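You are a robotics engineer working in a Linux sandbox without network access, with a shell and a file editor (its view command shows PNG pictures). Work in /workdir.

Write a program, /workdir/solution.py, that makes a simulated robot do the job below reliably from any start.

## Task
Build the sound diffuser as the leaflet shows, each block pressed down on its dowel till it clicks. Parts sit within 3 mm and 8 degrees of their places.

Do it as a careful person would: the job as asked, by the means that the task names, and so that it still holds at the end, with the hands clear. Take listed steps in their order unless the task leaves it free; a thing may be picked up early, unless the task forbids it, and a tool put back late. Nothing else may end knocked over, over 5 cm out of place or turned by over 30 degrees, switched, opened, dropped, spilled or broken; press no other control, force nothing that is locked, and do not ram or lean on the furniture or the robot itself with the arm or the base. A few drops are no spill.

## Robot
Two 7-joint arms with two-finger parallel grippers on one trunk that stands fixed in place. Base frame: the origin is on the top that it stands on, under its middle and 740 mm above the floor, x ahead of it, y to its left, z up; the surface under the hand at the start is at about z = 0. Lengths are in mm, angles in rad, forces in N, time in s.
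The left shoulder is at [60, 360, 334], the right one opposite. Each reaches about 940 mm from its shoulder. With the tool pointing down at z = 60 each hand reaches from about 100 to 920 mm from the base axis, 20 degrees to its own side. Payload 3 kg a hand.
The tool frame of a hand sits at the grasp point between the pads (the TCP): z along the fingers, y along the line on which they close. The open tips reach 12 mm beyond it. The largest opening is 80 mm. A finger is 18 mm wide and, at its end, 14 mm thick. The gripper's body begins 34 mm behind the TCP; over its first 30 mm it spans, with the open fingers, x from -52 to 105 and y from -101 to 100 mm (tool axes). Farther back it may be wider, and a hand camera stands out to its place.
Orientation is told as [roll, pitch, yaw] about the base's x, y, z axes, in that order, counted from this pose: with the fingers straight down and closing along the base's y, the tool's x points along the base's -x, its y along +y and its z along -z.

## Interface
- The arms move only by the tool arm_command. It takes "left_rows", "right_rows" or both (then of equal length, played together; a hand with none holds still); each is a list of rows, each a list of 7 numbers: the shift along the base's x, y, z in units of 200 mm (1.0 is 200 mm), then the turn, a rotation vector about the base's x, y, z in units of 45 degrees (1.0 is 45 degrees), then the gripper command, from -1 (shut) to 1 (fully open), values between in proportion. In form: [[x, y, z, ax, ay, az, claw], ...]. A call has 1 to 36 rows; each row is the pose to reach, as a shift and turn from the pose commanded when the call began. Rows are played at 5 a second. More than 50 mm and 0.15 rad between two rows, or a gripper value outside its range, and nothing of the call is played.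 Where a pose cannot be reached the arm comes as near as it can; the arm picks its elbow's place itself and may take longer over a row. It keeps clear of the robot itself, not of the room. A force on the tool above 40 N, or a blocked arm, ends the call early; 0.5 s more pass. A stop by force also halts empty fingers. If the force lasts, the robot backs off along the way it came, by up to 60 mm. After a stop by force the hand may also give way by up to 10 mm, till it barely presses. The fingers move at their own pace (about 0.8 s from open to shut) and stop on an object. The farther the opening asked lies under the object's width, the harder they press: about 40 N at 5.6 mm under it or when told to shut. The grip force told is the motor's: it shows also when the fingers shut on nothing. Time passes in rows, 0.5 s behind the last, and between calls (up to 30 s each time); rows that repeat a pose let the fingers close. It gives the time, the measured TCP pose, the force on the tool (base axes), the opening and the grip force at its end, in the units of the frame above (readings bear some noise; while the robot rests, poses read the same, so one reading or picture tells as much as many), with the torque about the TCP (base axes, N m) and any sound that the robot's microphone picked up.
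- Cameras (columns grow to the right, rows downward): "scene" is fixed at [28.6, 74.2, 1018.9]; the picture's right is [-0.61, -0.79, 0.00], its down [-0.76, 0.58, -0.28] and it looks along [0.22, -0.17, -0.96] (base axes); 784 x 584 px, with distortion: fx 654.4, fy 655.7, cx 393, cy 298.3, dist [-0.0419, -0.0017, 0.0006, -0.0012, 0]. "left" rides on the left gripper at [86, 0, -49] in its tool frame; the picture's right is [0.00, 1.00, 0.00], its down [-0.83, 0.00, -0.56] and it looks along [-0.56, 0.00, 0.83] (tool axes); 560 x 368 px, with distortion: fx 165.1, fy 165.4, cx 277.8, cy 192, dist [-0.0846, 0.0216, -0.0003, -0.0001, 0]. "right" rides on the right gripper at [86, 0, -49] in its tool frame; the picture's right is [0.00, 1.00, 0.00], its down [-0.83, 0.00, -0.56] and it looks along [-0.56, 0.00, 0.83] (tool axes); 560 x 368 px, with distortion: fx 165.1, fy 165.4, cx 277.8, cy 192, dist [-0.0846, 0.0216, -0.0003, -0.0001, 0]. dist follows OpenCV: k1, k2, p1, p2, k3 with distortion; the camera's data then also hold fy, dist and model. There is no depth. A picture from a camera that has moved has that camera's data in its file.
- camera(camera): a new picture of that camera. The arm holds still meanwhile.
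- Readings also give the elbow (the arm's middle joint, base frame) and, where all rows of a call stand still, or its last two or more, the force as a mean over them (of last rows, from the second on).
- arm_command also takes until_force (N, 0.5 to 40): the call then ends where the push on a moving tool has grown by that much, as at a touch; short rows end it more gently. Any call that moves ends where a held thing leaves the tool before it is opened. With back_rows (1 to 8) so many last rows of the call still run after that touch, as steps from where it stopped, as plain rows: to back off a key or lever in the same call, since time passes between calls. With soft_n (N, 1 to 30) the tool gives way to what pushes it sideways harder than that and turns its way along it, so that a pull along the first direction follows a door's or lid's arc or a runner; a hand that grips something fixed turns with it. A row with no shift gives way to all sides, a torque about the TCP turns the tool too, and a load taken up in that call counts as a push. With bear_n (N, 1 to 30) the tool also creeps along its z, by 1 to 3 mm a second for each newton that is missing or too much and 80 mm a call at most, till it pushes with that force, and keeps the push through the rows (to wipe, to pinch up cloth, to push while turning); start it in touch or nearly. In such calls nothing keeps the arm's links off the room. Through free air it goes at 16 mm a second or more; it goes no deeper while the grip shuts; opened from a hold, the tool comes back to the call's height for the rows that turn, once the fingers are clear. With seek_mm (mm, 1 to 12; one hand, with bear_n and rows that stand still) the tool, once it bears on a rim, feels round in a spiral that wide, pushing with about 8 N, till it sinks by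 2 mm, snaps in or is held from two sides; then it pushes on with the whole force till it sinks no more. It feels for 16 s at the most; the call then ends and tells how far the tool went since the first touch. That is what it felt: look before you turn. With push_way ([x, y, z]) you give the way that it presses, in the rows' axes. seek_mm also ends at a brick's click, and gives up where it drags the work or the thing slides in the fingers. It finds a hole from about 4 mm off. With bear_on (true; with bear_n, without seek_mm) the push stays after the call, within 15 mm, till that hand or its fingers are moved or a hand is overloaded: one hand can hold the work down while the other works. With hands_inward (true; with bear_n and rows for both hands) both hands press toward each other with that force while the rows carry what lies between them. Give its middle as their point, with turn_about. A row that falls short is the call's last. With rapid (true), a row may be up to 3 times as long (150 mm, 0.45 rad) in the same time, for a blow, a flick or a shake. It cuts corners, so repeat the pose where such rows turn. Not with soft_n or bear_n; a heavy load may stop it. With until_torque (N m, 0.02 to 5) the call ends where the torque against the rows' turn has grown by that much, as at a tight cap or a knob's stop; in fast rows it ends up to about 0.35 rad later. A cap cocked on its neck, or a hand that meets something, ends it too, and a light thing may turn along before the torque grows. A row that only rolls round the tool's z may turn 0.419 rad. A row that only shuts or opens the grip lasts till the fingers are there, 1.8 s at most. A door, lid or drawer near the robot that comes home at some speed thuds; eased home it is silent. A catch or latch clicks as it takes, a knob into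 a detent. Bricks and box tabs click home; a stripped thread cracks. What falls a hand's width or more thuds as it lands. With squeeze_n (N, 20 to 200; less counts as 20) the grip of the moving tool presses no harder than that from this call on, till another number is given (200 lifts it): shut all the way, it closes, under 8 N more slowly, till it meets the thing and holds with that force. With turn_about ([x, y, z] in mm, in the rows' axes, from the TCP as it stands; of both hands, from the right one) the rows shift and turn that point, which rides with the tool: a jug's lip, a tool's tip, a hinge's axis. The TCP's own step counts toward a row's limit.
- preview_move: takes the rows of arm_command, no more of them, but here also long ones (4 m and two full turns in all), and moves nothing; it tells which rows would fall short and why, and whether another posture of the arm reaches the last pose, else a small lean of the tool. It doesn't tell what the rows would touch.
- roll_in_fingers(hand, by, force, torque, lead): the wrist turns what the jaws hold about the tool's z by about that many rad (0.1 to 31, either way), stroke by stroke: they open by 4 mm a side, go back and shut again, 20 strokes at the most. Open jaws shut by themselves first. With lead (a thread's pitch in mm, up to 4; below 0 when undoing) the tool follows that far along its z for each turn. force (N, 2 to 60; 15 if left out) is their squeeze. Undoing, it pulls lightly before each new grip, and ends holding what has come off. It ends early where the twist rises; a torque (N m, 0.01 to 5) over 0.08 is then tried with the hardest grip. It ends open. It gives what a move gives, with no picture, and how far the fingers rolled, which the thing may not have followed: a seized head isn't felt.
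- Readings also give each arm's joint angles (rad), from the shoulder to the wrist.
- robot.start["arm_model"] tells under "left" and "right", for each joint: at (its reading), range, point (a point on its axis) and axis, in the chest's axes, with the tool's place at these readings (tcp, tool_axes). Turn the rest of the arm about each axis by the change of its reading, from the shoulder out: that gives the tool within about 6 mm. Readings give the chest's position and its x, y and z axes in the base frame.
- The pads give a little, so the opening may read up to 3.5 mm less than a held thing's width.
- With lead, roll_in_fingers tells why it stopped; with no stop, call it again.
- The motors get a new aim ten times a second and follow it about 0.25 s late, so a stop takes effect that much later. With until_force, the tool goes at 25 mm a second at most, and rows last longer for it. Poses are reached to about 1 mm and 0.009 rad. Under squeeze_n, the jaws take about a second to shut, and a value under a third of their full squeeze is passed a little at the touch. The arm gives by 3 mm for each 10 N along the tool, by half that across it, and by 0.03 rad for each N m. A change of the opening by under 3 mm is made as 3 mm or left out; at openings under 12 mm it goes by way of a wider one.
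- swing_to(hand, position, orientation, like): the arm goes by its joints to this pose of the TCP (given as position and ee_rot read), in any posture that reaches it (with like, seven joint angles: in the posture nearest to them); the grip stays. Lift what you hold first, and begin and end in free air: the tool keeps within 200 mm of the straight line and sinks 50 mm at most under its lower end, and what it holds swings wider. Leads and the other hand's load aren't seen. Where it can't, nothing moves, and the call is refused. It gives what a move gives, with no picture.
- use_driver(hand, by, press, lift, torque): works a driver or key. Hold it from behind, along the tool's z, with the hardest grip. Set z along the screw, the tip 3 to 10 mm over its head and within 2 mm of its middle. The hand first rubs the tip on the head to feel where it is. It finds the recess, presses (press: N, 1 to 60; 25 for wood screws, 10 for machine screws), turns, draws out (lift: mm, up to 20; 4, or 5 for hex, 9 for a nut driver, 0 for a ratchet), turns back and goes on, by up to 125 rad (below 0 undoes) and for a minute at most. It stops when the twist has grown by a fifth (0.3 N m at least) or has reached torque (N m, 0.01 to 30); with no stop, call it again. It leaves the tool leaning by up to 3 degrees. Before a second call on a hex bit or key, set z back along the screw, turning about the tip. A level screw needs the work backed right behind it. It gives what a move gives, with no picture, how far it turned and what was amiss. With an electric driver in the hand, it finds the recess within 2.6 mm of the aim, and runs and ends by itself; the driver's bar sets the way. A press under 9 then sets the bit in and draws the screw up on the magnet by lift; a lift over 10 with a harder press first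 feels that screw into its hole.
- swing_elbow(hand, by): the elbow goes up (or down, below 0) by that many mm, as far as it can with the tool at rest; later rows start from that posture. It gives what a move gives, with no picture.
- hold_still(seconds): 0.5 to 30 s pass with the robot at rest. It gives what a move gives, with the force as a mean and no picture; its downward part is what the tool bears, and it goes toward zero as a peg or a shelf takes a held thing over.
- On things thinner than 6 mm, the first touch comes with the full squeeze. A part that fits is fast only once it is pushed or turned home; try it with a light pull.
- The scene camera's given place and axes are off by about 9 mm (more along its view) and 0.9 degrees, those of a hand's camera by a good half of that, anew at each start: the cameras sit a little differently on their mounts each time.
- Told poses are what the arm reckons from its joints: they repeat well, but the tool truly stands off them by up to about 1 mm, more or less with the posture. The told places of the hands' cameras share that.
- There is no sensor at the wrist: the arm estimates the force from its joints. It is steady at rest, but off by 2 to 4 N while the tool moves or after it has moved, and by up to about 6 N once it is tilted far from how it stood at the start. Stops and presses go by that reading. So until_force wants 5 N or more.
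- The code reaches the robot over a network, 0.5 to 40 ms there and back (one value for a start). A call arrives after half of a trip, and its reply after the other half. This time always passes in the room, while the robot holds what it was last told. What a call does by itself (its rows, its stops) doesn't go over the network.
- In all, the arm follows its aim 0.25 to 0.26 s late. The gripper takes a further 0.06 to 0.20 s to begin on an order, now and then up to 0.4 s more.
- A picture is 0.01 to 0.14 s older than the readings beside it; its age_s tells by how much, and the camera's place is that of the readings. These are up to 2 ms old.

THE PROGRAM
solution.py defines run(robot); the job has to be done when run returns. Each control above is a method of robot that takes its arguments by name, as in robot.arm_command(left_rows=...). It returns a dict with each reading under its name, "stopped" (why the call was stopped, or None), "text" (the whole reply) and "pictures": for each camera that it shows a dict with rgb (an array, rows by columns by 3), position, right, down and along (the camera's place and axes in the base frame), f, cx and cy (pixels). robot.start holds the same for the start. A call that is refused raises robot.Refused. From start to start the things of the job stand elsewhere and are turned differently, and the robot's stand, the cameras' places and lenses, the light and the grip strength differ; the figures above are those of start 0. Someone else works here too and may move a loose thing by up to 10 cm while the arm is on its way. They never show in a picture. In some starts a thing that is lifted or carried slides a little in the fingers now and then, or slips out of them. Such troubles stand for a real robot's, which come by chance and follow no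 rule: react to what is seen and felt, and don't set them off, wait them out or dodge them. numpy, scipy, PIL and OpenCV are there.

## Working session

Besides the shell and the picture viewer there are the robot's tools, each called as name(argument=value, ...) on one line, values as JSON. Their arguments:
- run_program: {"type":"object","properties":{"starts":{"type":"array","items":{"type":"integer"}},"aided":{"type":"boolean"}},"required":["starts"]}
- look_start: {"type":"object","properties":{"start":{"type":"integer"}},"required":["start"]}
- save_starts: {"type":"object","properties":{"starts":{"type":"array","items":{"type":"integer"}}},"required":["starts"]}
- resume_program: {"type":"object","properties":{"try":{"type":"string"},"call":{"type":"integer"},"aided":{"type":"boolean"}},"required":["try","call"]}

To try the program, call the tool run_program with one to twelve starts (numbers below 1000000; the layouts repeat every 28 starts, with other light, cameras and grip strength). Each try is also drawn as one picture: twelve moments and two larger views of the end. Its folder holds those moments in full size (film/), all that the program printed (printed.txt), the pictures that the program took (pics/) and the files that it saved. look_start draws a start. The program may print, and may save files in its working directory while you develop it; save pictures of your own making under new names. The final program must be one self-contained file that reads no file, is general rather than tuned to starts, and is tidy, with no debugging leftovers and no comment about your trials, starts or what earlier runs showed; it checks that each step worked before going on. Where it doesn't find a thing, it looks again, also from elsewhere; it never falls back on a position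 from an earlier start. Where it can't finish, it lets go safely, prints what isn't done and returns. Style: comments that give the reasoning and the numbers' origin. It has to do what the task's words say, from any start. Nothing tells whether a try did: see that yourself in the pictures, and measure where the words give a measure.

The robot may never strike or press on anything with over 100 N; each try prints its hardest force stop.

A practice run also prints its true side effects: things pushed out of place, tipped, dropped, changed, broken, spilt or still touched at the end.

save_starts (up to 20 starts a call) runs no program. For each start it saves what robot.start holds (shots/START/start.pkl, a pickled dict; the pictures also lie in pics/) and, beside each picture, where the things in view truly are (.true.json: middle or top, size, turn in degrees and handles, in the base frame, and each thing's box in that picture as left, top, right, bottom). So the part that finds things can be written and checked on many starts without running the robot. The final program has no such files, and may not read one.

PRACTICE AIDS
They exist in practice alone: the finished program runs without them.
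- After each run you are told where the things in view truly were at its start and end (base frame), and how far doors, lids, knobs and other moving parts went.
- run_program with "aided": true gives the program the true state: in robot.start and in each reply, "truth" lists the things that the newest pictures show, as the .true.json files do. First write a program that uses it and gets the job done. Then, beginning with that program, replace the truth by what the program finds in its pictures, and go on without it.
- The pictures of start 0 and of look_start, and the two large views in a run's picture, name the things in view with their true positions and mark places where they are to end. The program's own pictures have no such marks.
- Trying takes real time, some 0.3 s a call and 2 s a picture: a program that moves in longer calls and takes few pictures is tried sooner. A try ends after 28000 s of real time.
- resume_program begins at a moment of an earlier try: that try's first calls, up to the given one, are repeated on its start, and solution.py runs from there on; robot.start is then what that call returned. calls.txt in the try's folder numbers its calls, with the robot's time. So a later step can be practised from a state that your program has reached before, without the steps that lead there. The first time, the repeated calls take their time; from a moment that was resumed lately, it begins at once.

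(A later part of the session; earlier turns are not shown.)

View /workdir/tmp/m0.png

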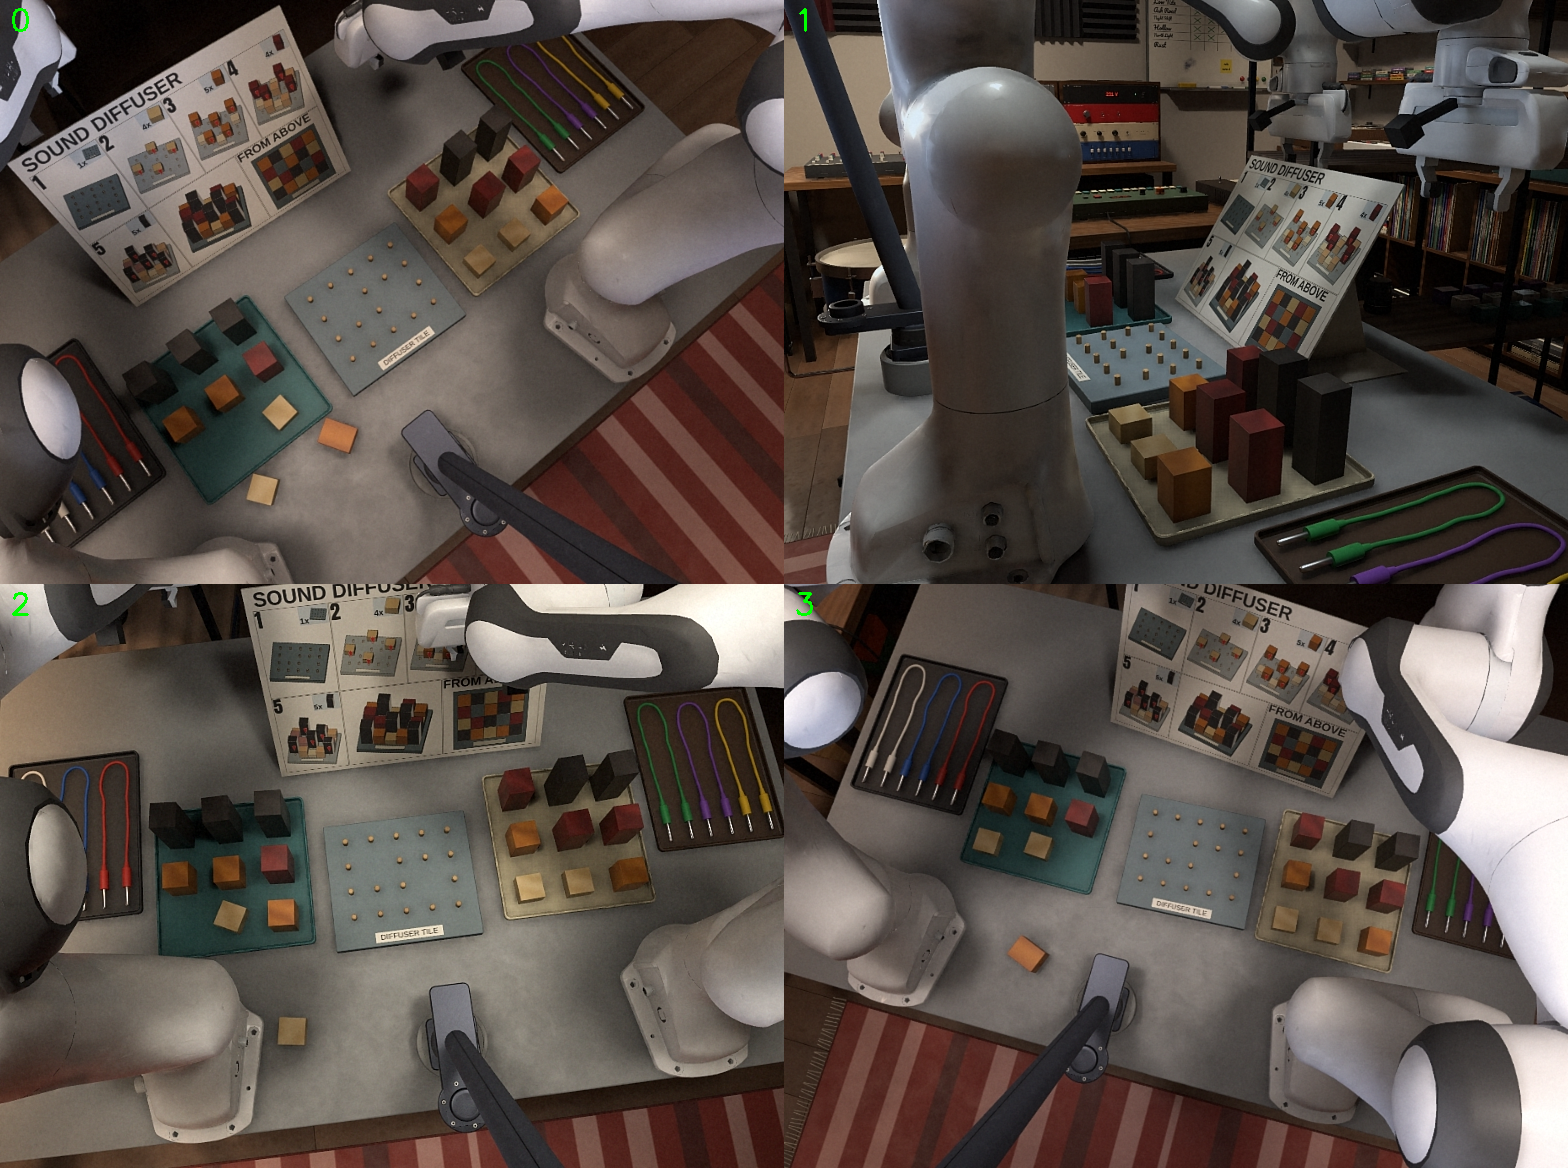

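View /workdir/tmp/m1.png

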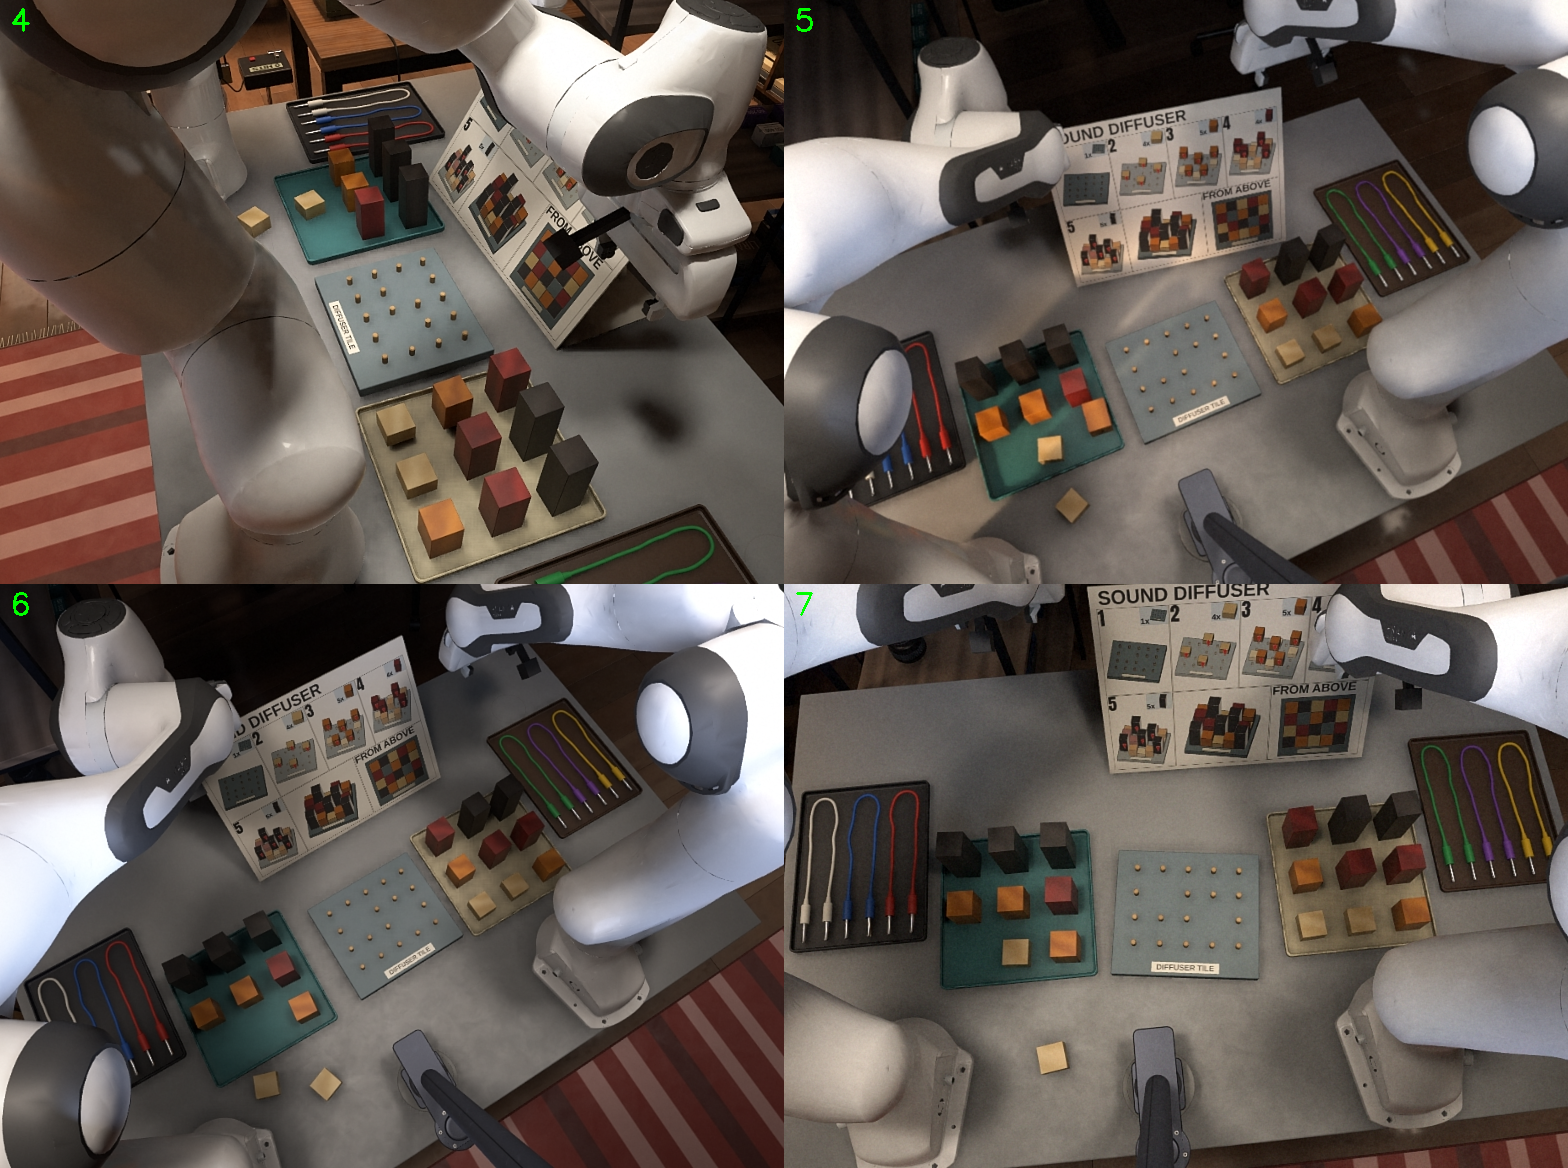

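View /workdir/tmp/m2.png

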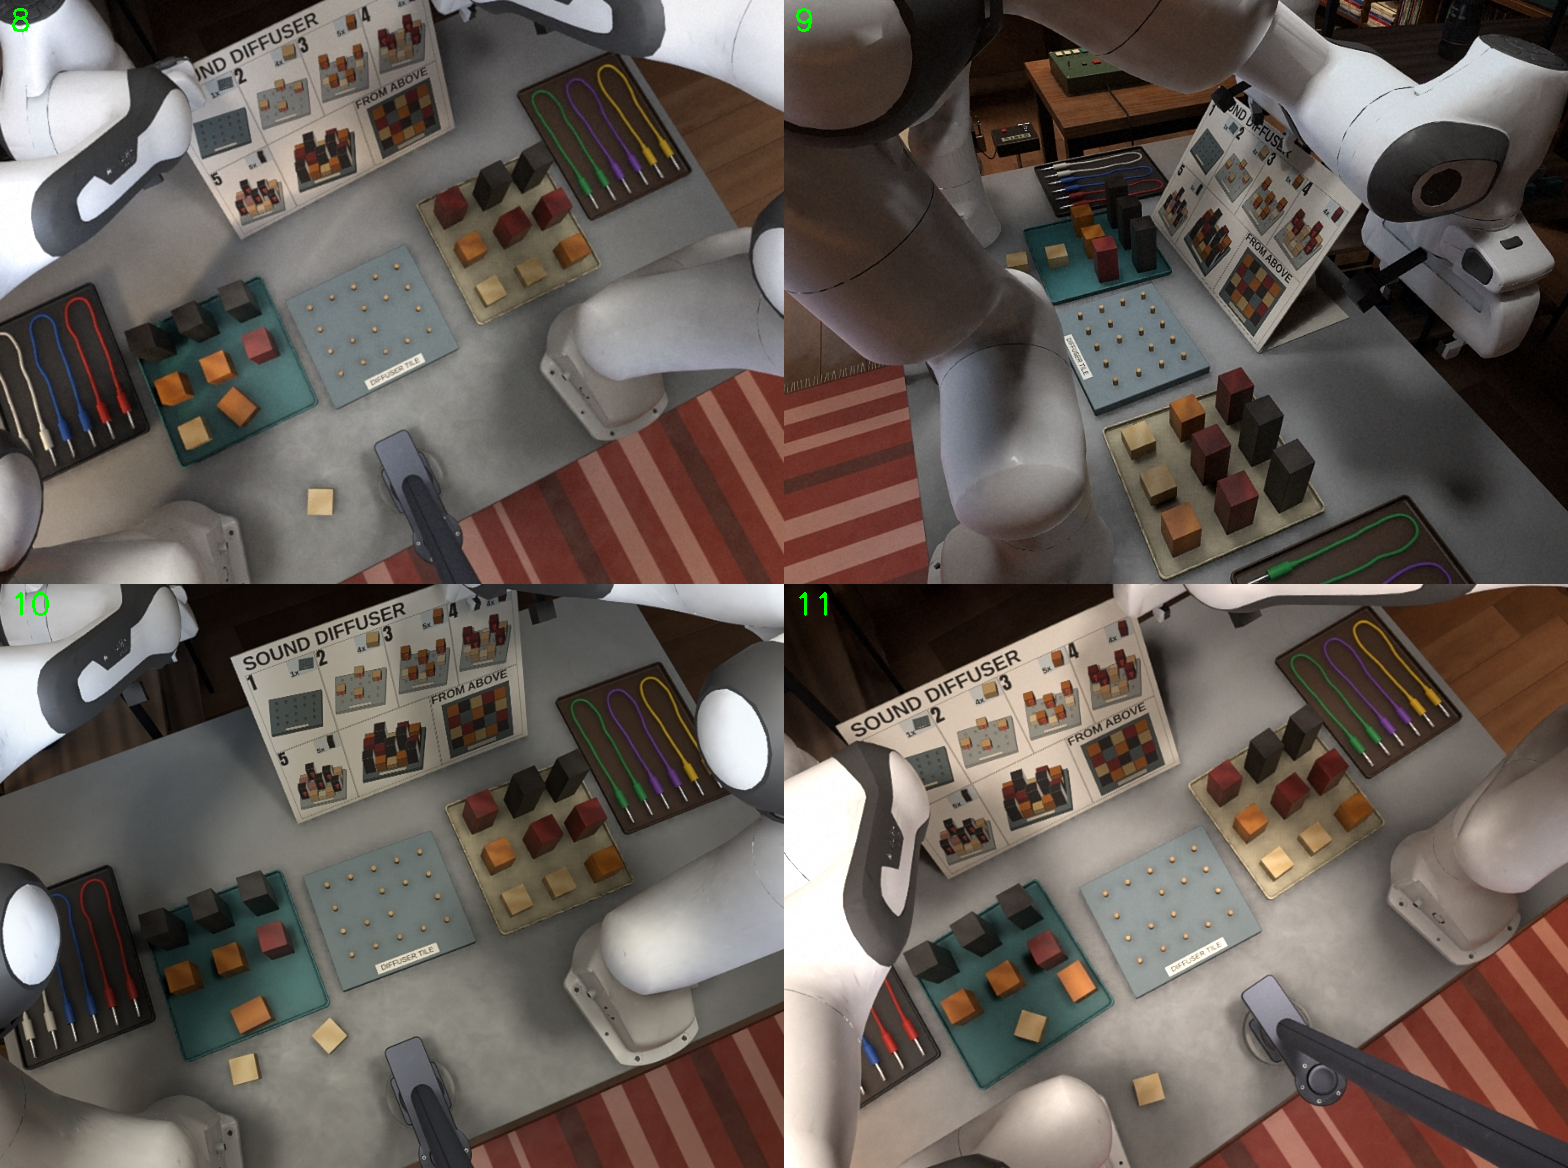

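View /workdir/tmp/m3.png

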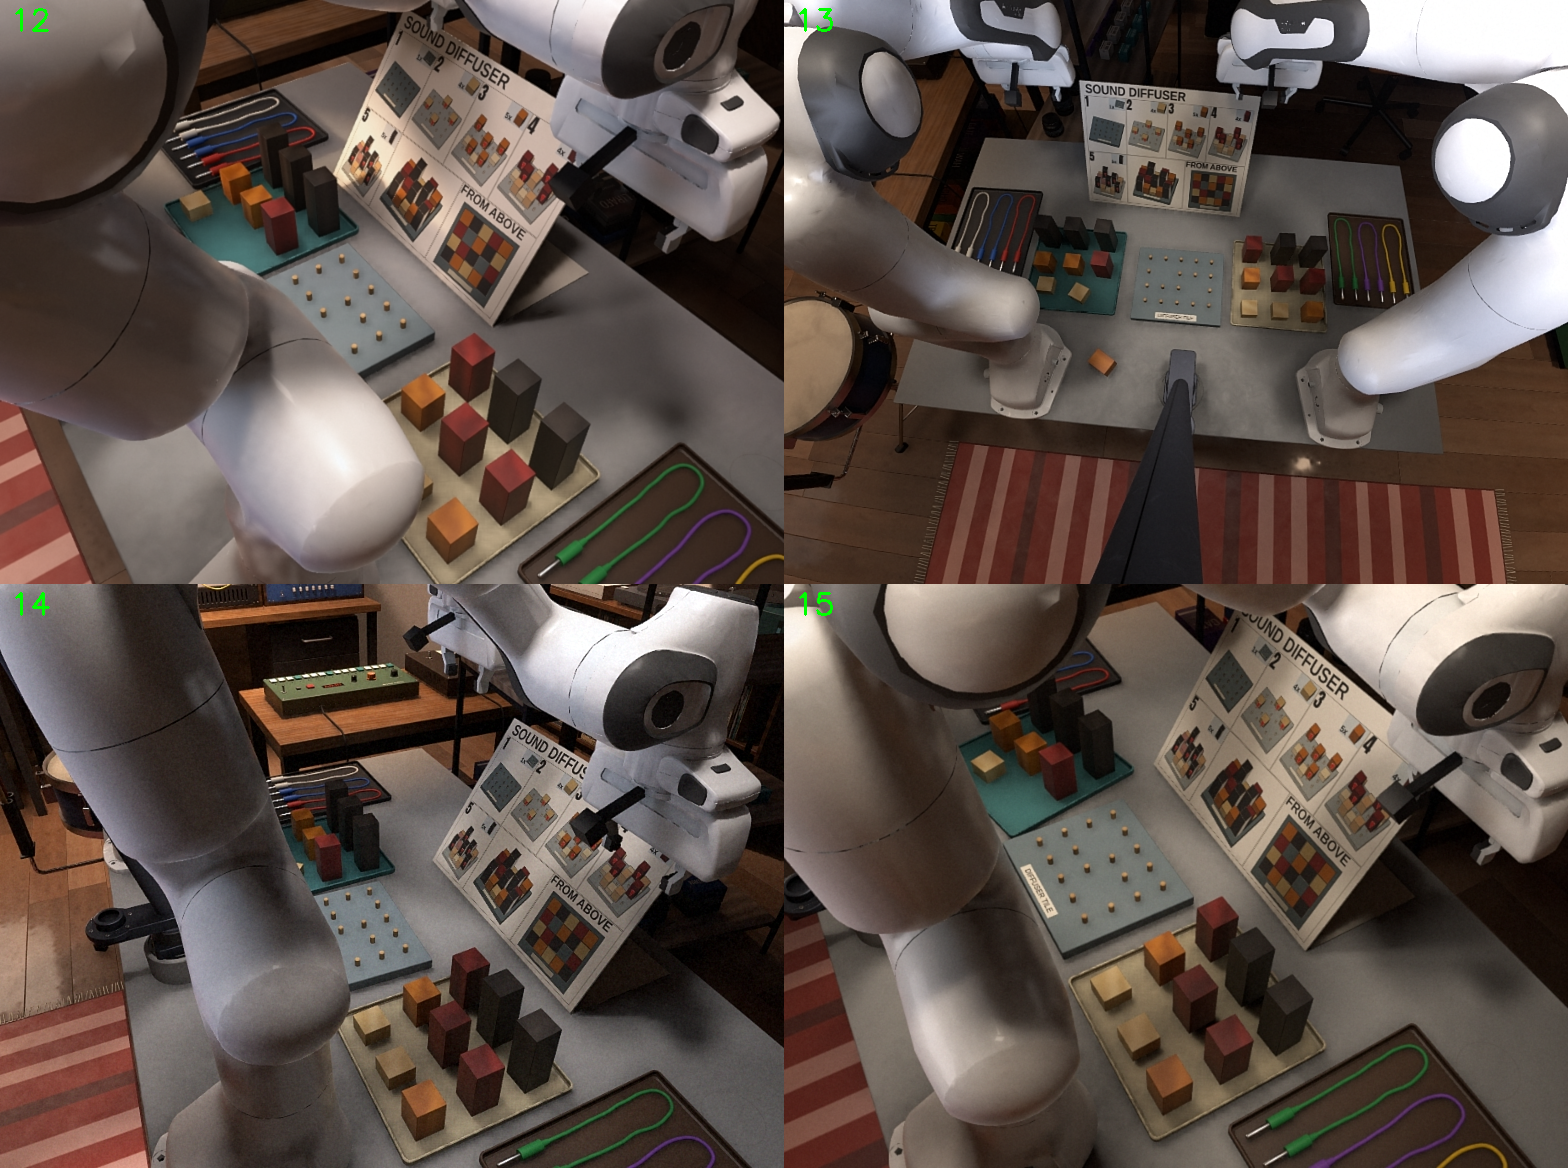

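View /workdir/tmp/m4.png

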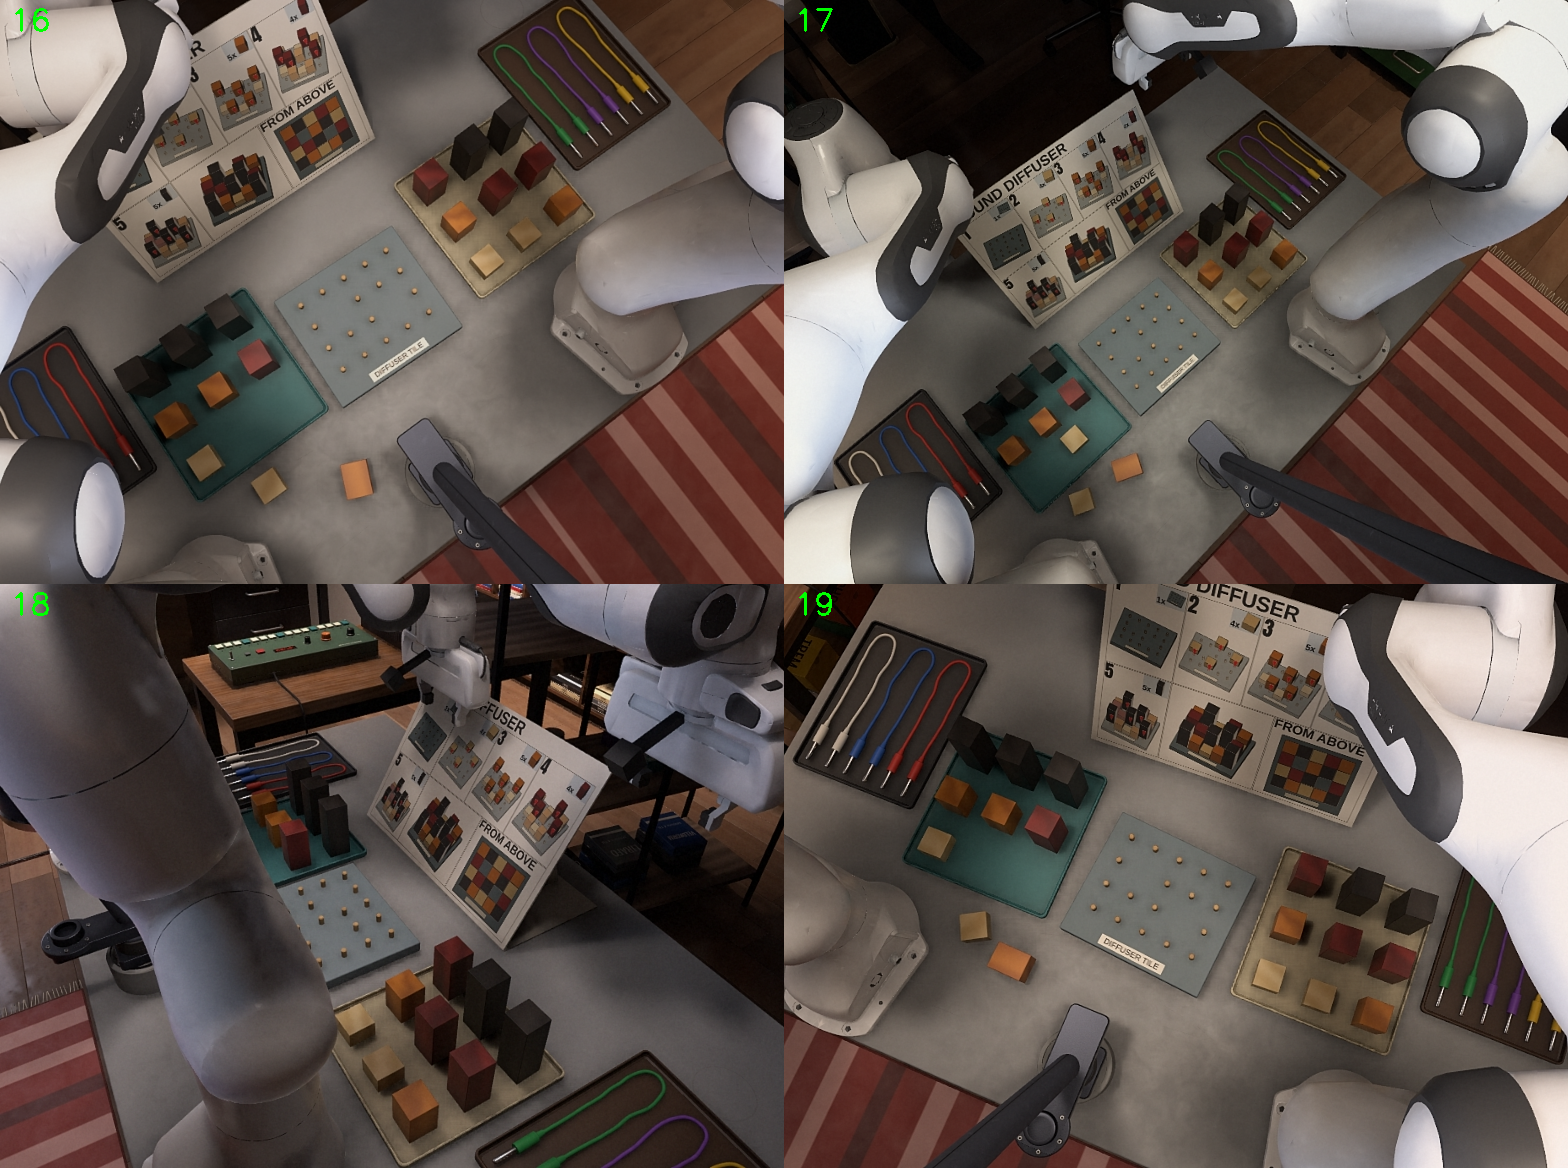

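View /workdir/tmp/m5.png

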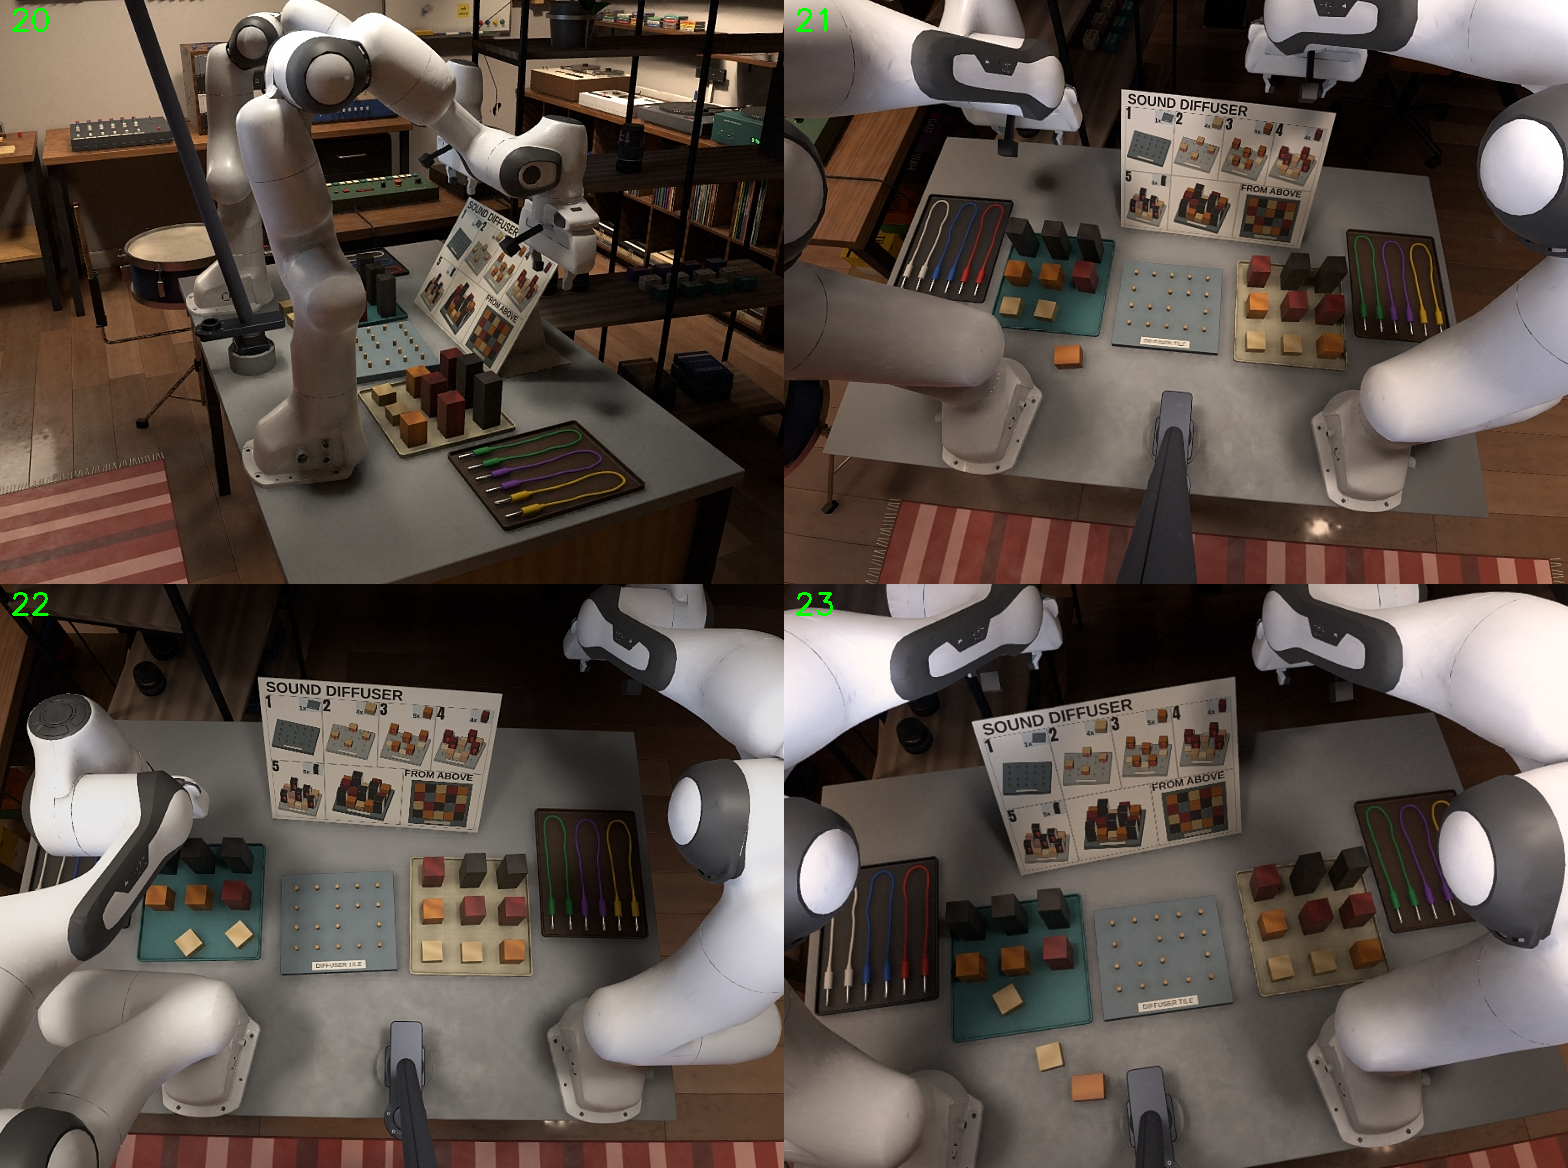

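View /workdir/tmp/m6.png

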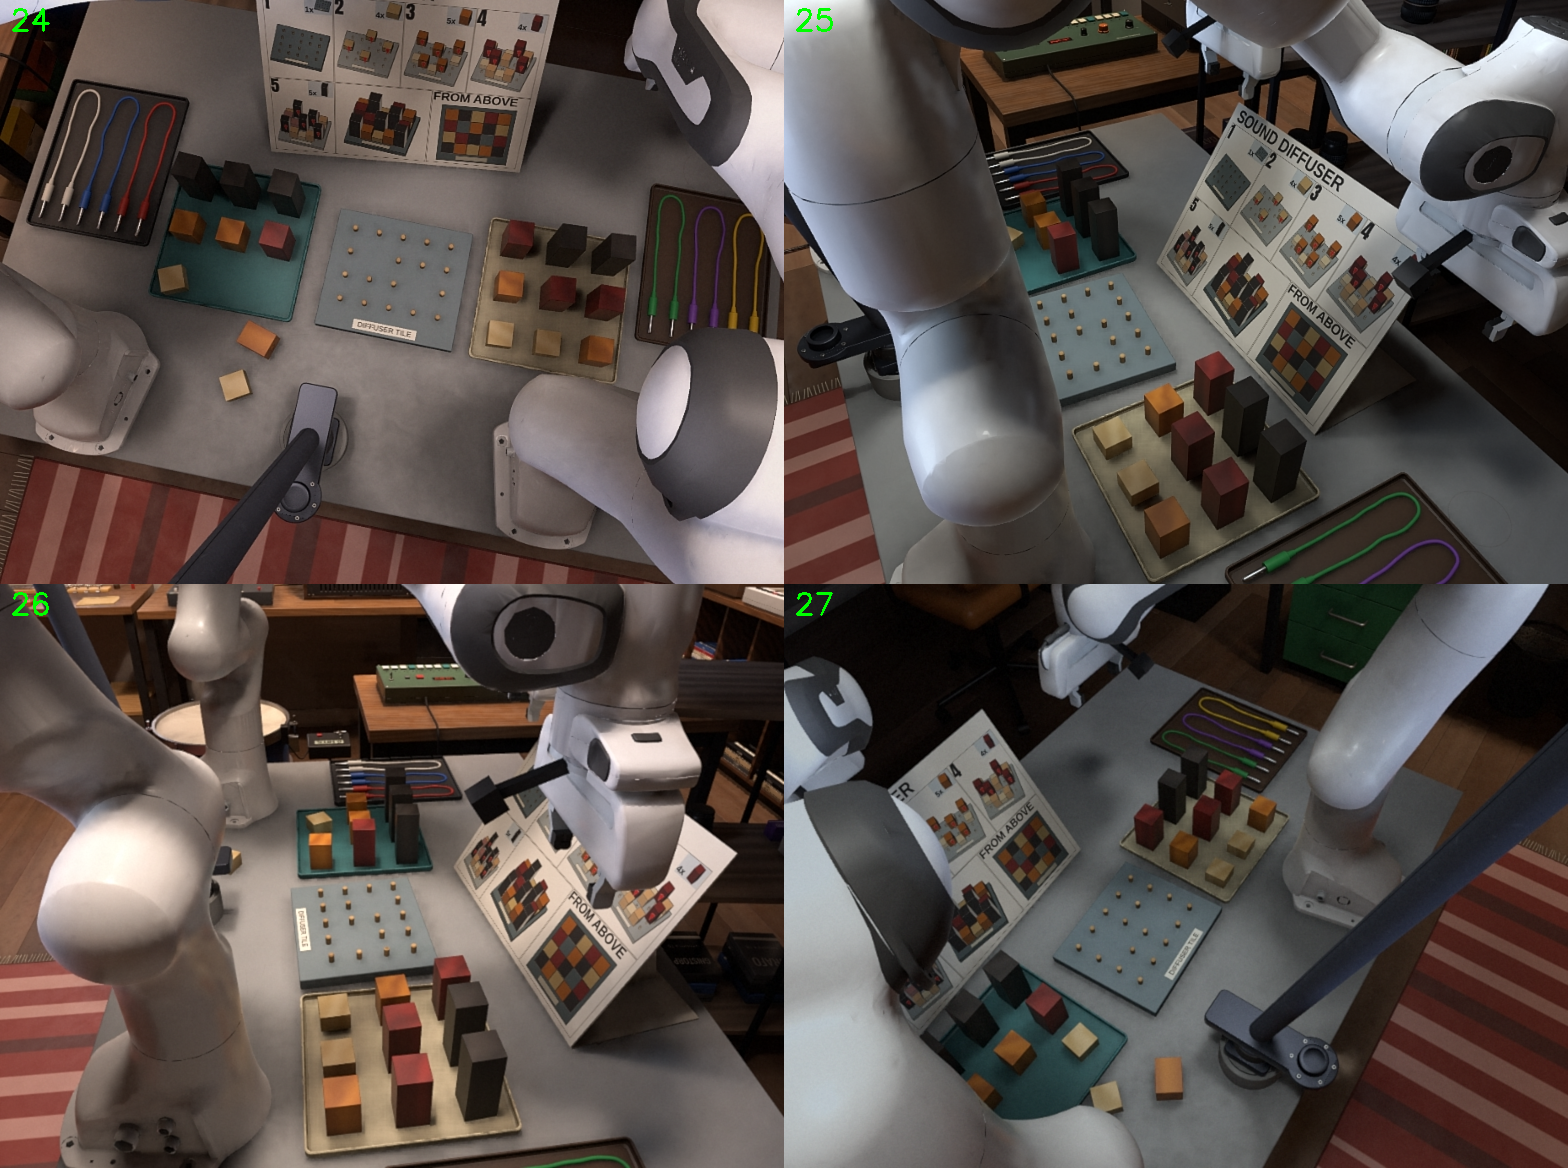

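```bash
cd /workdir; cat > tmp/tr.py <<'E'
import json
for s in range(28):
    T={}
    for c in ('scene','left','right'):
        for t in json.load(open(f'shots/{s}/pics/000_{c}.true.json'))['things']:
            T[(t['name'],tuple(t['centre']))]=t
    out=[]
    for (n,c),t in T.items():
        if 'block' not in n: out.append(f"{n[9:14]}{c}y{t['yaw']}")
        elif (c[0]<265 and c[1]>0) or t['tilt']!=0: out.append(f"{n[:5]}{c}y{t['yaw']:.0f}t{t['tilt']}")
    print(s,len(T),' '.join(out).replace('.0','').replace(', ',','))
print(set(t['name'] for s in range(28) for t in json.load(open(f'shots/{s}/pics/000_scene.true.json'))['things']))
for s in (2,13,19,22):
    print(s,[(t['name'][:3],t['centre'][:2],t['yaw']) for t in json.load(open(f'shots/{s}/pics/000_scene.true.json'))['things']])
E
python3 tmp/tr.py
python3 - <<'E'
import pickle,cv2,numpy as np
ims=[]
for s in (0,24,10):
    d=pickle.load(open(f'/workdir/shots/{s}/start.pkl','rb'))
    ims.append(d['pictures']['scene']['rgb'][:,:,::-1])
a=cv2.resize(ims[2][0:250,220:540],None,fx=4,fy=4,interpolation=cv2.INTER_CUBIC)
a=(255*(a/255.)**0.7).astype(np.uint8)
cv2.imwrite('/workdir/tmp/a.png',a)
E
```

```text
0 16 backb(256,-71,17)y-92 pale (137,233,13)y128t0 pale (212,146,17)y-82t0 honey(130,98,19)y-147t90
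1 16 backb(274,-73,17)y-87
2 16 backb(247,39,17)y-90 pale (43,223,13)y171t0 pale (220,299,17)y-116t0 honey(210,220,29)y-94t0
3 16 backb(269,-75,17)y-87 pale (210,270,17)y-90t0 pale (225,183,17)y177t0 honey(46,146,19)y69t90
4 16 backb(277,-76,17)y-89 pale (213,204,17)y-163t0 pale (116,196,13)y28t0
5 16 backb(262,-62,17)y-90 pale (215,194,17)y75t0 pale (117,190,13)y117t0 honey(235,104,23)y-6t90
6 16 backb(274,-78,17)y-88 pale (131,236,13)y72t0 pale (81,149,13)y20t0 honey(210,120,29)y-94t0
7 16 backb(248,-64,17)y-97 pale (53,148,13)y98t0 pale (210,195,17)y-94t0 honey(210,120,29)y-94t0
8 16 backb(245,-51,17)y-90 pale (210,270,17)y-90t0 pale (32,136,13)y-27t0 honey(216,191,23)y-153t90
9 16 backb(259,-63,17)y-87 pale (136,205,13)y173t0 pale (210,195,17)y-94t0
10 16 backb(274,-59,17)y-91 pale (126,229,13)y-7t0 pale (125,95,13)y-67t0 honey(195,191,23)y-79t90
11 16 backb(242,30,17)y-95 pale (207,300,17)y-50t0 pale (36,203,13)y163t0 honey(224,208,23)y-2t90
12 16 backb(278,-51,17)y-91 pale (224,277,17)y-90t0
13 16 backb(258,27,17)y-90 pale (228,359,17)y-90t0 pale (214,271,17)y67t0 honey(47,186,19)y59t90
14 16 backb(251,-60,17)y-93 pale (216,136,17)y141t0
15 16 backb(274,-65,17)y-90 pale (216,213,17)y-73t0
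16 16 backb(251,-52,17)y-92 pale (210,270,17)y-90t0 pale (129,212,13)y179t0 honey(61,103,19)y-23t90
17 16 backb(267,-58,17)y-91 pale (225,175,17)y-180t0 pale (130,237,13)y157t0 honey(117,136,19)y65t90
18 16 backb(263,-57,17)y-90
19 16 backb(252,-17,17)y-95 pale (210,320,17)y-90t0 pale (120,214,13)y-150t0 honey(93,142,19)y-92t90
20 16 backb(278,-68,17)y-95 pale (140,232,13)y95t0 pale (141,155,13)y-82t0
21 16 backb(274,35,17)y-90 pale (237,367,17)y-90t0 pale (236,292,17)y-94t0 honey(141,225,19)y-81t90
22 16 backb(265,130,17)y-86 pale (216,409,17)y-137t0 pale (235,316,17)y-46t0
23 16 backb(263,-52,17)y-91 pale (224,213,17)y114t0 pale (122,151,13)y-173t0 honey(64,93,19)y-94t90
24 16 backb(268,-72,17)y-91 pale (54,138,13)y121t0 pale (198,275,17)y113t0 honey(130,118,19)y73t90
25 16 backb(256,-58,17)y-94 pale (224,222,17)y-60t0
26 16 backb(259,-76,17)y-87 pale (211,241,17)y-67t0 pale (46,132,13)y-117t0 honey(210,120,29)y-94t0
27 16 backb(258,-75,17)y-86 pale (221,127,17)y-7t0 pale (139,172,13)y50t0 honey(81,100,19)y126t90
{'dark wooden block', 'pale wooden block', 'red wooden block', 'honey wooden block', 'diffuser backboard'}
2 [('dif', [247.0, 39.0], -90.0), ('pal', [43.0, 223.0], 171.0), ('pal', [210.0, -150.0], -87.0), ('pal', [220.0, 299.0], -116.0), ('pal', [210.0, -225.0], -88.0), ('hon', [210.0, -300.0], -89.0), ('hon', [210.0, 220.0], -94.0), ('hon', [285.0, -150.0], -86.0), ('hon', [285.0, 370.0], -92.0), ('hon', [285.0, 295.0], -92.0), ('red', [285.0, -225.0], -86.0), ('red', [285.0, 220.0], -93.0), ('red', [285.0, -300.0], -89.0), ('red', [360.0, -150.0], -88.0), ('dar', [360.0, 370.0], -94.0), ('dar', [360.0, -225.0], -87.0)]
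13 [('dif', [258.0, 27.0], -90.0), ('pal', [228.0, 359.0], -90.0), ('pal', [210.0, -150.0], -87.0), ('pal', [214.0, 271.0], 67.0), ('pal', [210.0, -225.0], -88.0), ('hon', [210.0, -300.0], -89.0), ('hon', [47.0, 186.0], 59.0), ('hon', [285.0, -150.0], -86.0), ('hon', [285.0, 370.0], -92.0), ('hon', [285.0, 295.0], -92.0), ('red', [285.0, -225.0], -86.0), ('red', [285.0, 220.0], -93.0), ('red', [285.0, -300.0], -89.0), ('red', [360.0, -150.0], -88.0), ('dar', [360.0, 370.0], -94.0), ('dar', [360.0, -225.0], -87.0)]
19 [('dif', [252.0, -17.0], -95.0), ('pal', [210.0, 320.0], -90.0), ('pal', [210.0, -200.0], -87.0), ('pal', [120.0, 214.0], -150.0), ('pal', [210.0, -275.0], -88.0), ('hon', [210.0, -350.0], -89.0), ('hon', [93.0, 142.0], -92.0), ('hon', [285.0, -200.0], -86.0), ('hon', [285.0, 320.0], -92.0), ('hon', [285.0, 245.0], -92.0), ('red', [285.0, -275.0], -86.0), ('red', [285.0, 170.0], -93.0), ('red', [285.0, -350.0], -89.0), ('red', [360.0, -200.0], -88.0), ('dar', [360.0, 320.0], -94.0), ('dar', [360.0, -275.0], -87.0)]
22 [('dif', [265.0, 130.0], -86.0), ('pal', [216.0, 409.0], -137.0), ('pal', [210.0, -50.0], -87.0), ('pal', [235.0, 316.0], -46.0), ('pal', [210.0, -125.0], -88.0), ('hon', [210.0, -200.0], -89.0), ('hon', [285.0, -50.0], -86.0), ('hon', [300.0, 472.0], -89.0), ('hon', [303.0, 397.0], -90.0), ('red', [285.0, -125.0], -86.0), ('red', [305.0, 322.0], -91.0), ('red', [285.0, -200.0], -89.0), ('red', [360.0, -50.0], -88.0), ('dar', [375.0, 475.0], -92.0), ('dar', [360.0, -125.0], -87.0), ('dar', [378.0, 400.0], -88.0)]
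```

View /workdir/tmp/a.png

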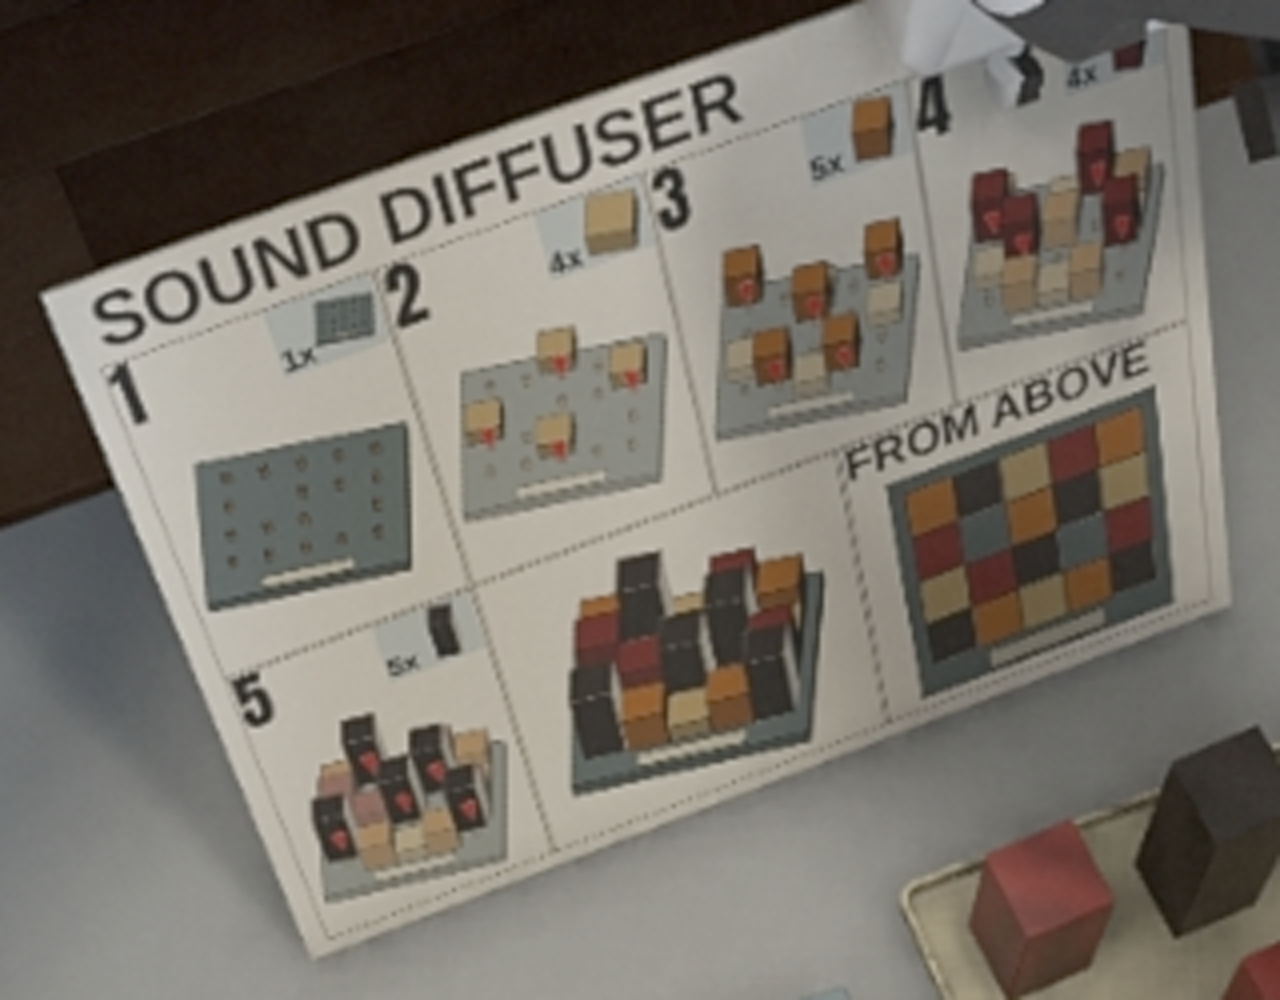

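```bash
cd /workdir; cat > solution.py <<'E'
import numpy as np, time, pickle
from scipy.spatial.transform import Rotation as Rot
def run(robot):
    st={'r':robot.start}
    log=[]
    def pose(h):
        r=st['r']; return np.array(r[h+'_position']), Rot.from_euler('xyz',r[h+'_ee_rot'])
    def rows(h,p,R,claw=1,lim=True):
        p0,R0=pose(h); d=np.array(p)-p0; w=(R*R0.inv()).as_rotvec()
        n=int(max(1,np.ceil(np.linalg.norm(d)/45),np.ceil(np.linalg.norm(w)/0.14)))
        return [list(d*k/n/200)+list(w*k/n/(np.pi/4))+[claw] for k in range(1,n+1)]
    def go(h,p,yaw=0,pitch=0,claw=1):
        R=Rot.from_euler('xyz',[0,pitch,yaw])
        rr=rows(h,p,R,claw)
        t=time.time()
        pv=robot.preview_move(**{h+'_rows':rr})
        print('PREVIEW',pv['text'],list(pv.keys()))
        r=robot.arm_command(**{h+'_rows':rr}); st['r']=r
        print('GO',h,p,yaw,'wall',time.time()-t,r['text'],list(r.keys()),list(r['pictures'].keys()))
    def cam(c):
        t=time.time()
        r=robot.camera(camera=c); print('CAM',time.time()-t,r['text'],list(r.keys()))
        log.append((c,r,st['r']))
    print([k for k in dir(robot) if not k.startswith('_')])
    print(robot.start.get('truth'))
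    go('left',[600,300,350]); go('left',[420,450,330])
    go('right',[400,-250,300]); go('right',[300,-70,250]); cam('right'); cam('scene')
    go('right',[300,-70,130]); cam('right')
    go('right',[280,-70,200],pitch=0.5); cam('right')
    go('right',[380,-70,200],pitch=-0.3); cam('right')
    go('right',[300,-70,250],yaw=np.pi/2)
    go('right',[250,200,250],yaw=np.pi/2); cam('right');cam('scene')
    go('right',[130,200,200],yaw=np.pi/2); cam('right');cam('scene')
    go('right',[130,120,100],yaw=np.pi/2); cam('right');cam('scene')
    pickle.dump(log,open('log.pkl','wb'))
E
```

```text
(no output)
```

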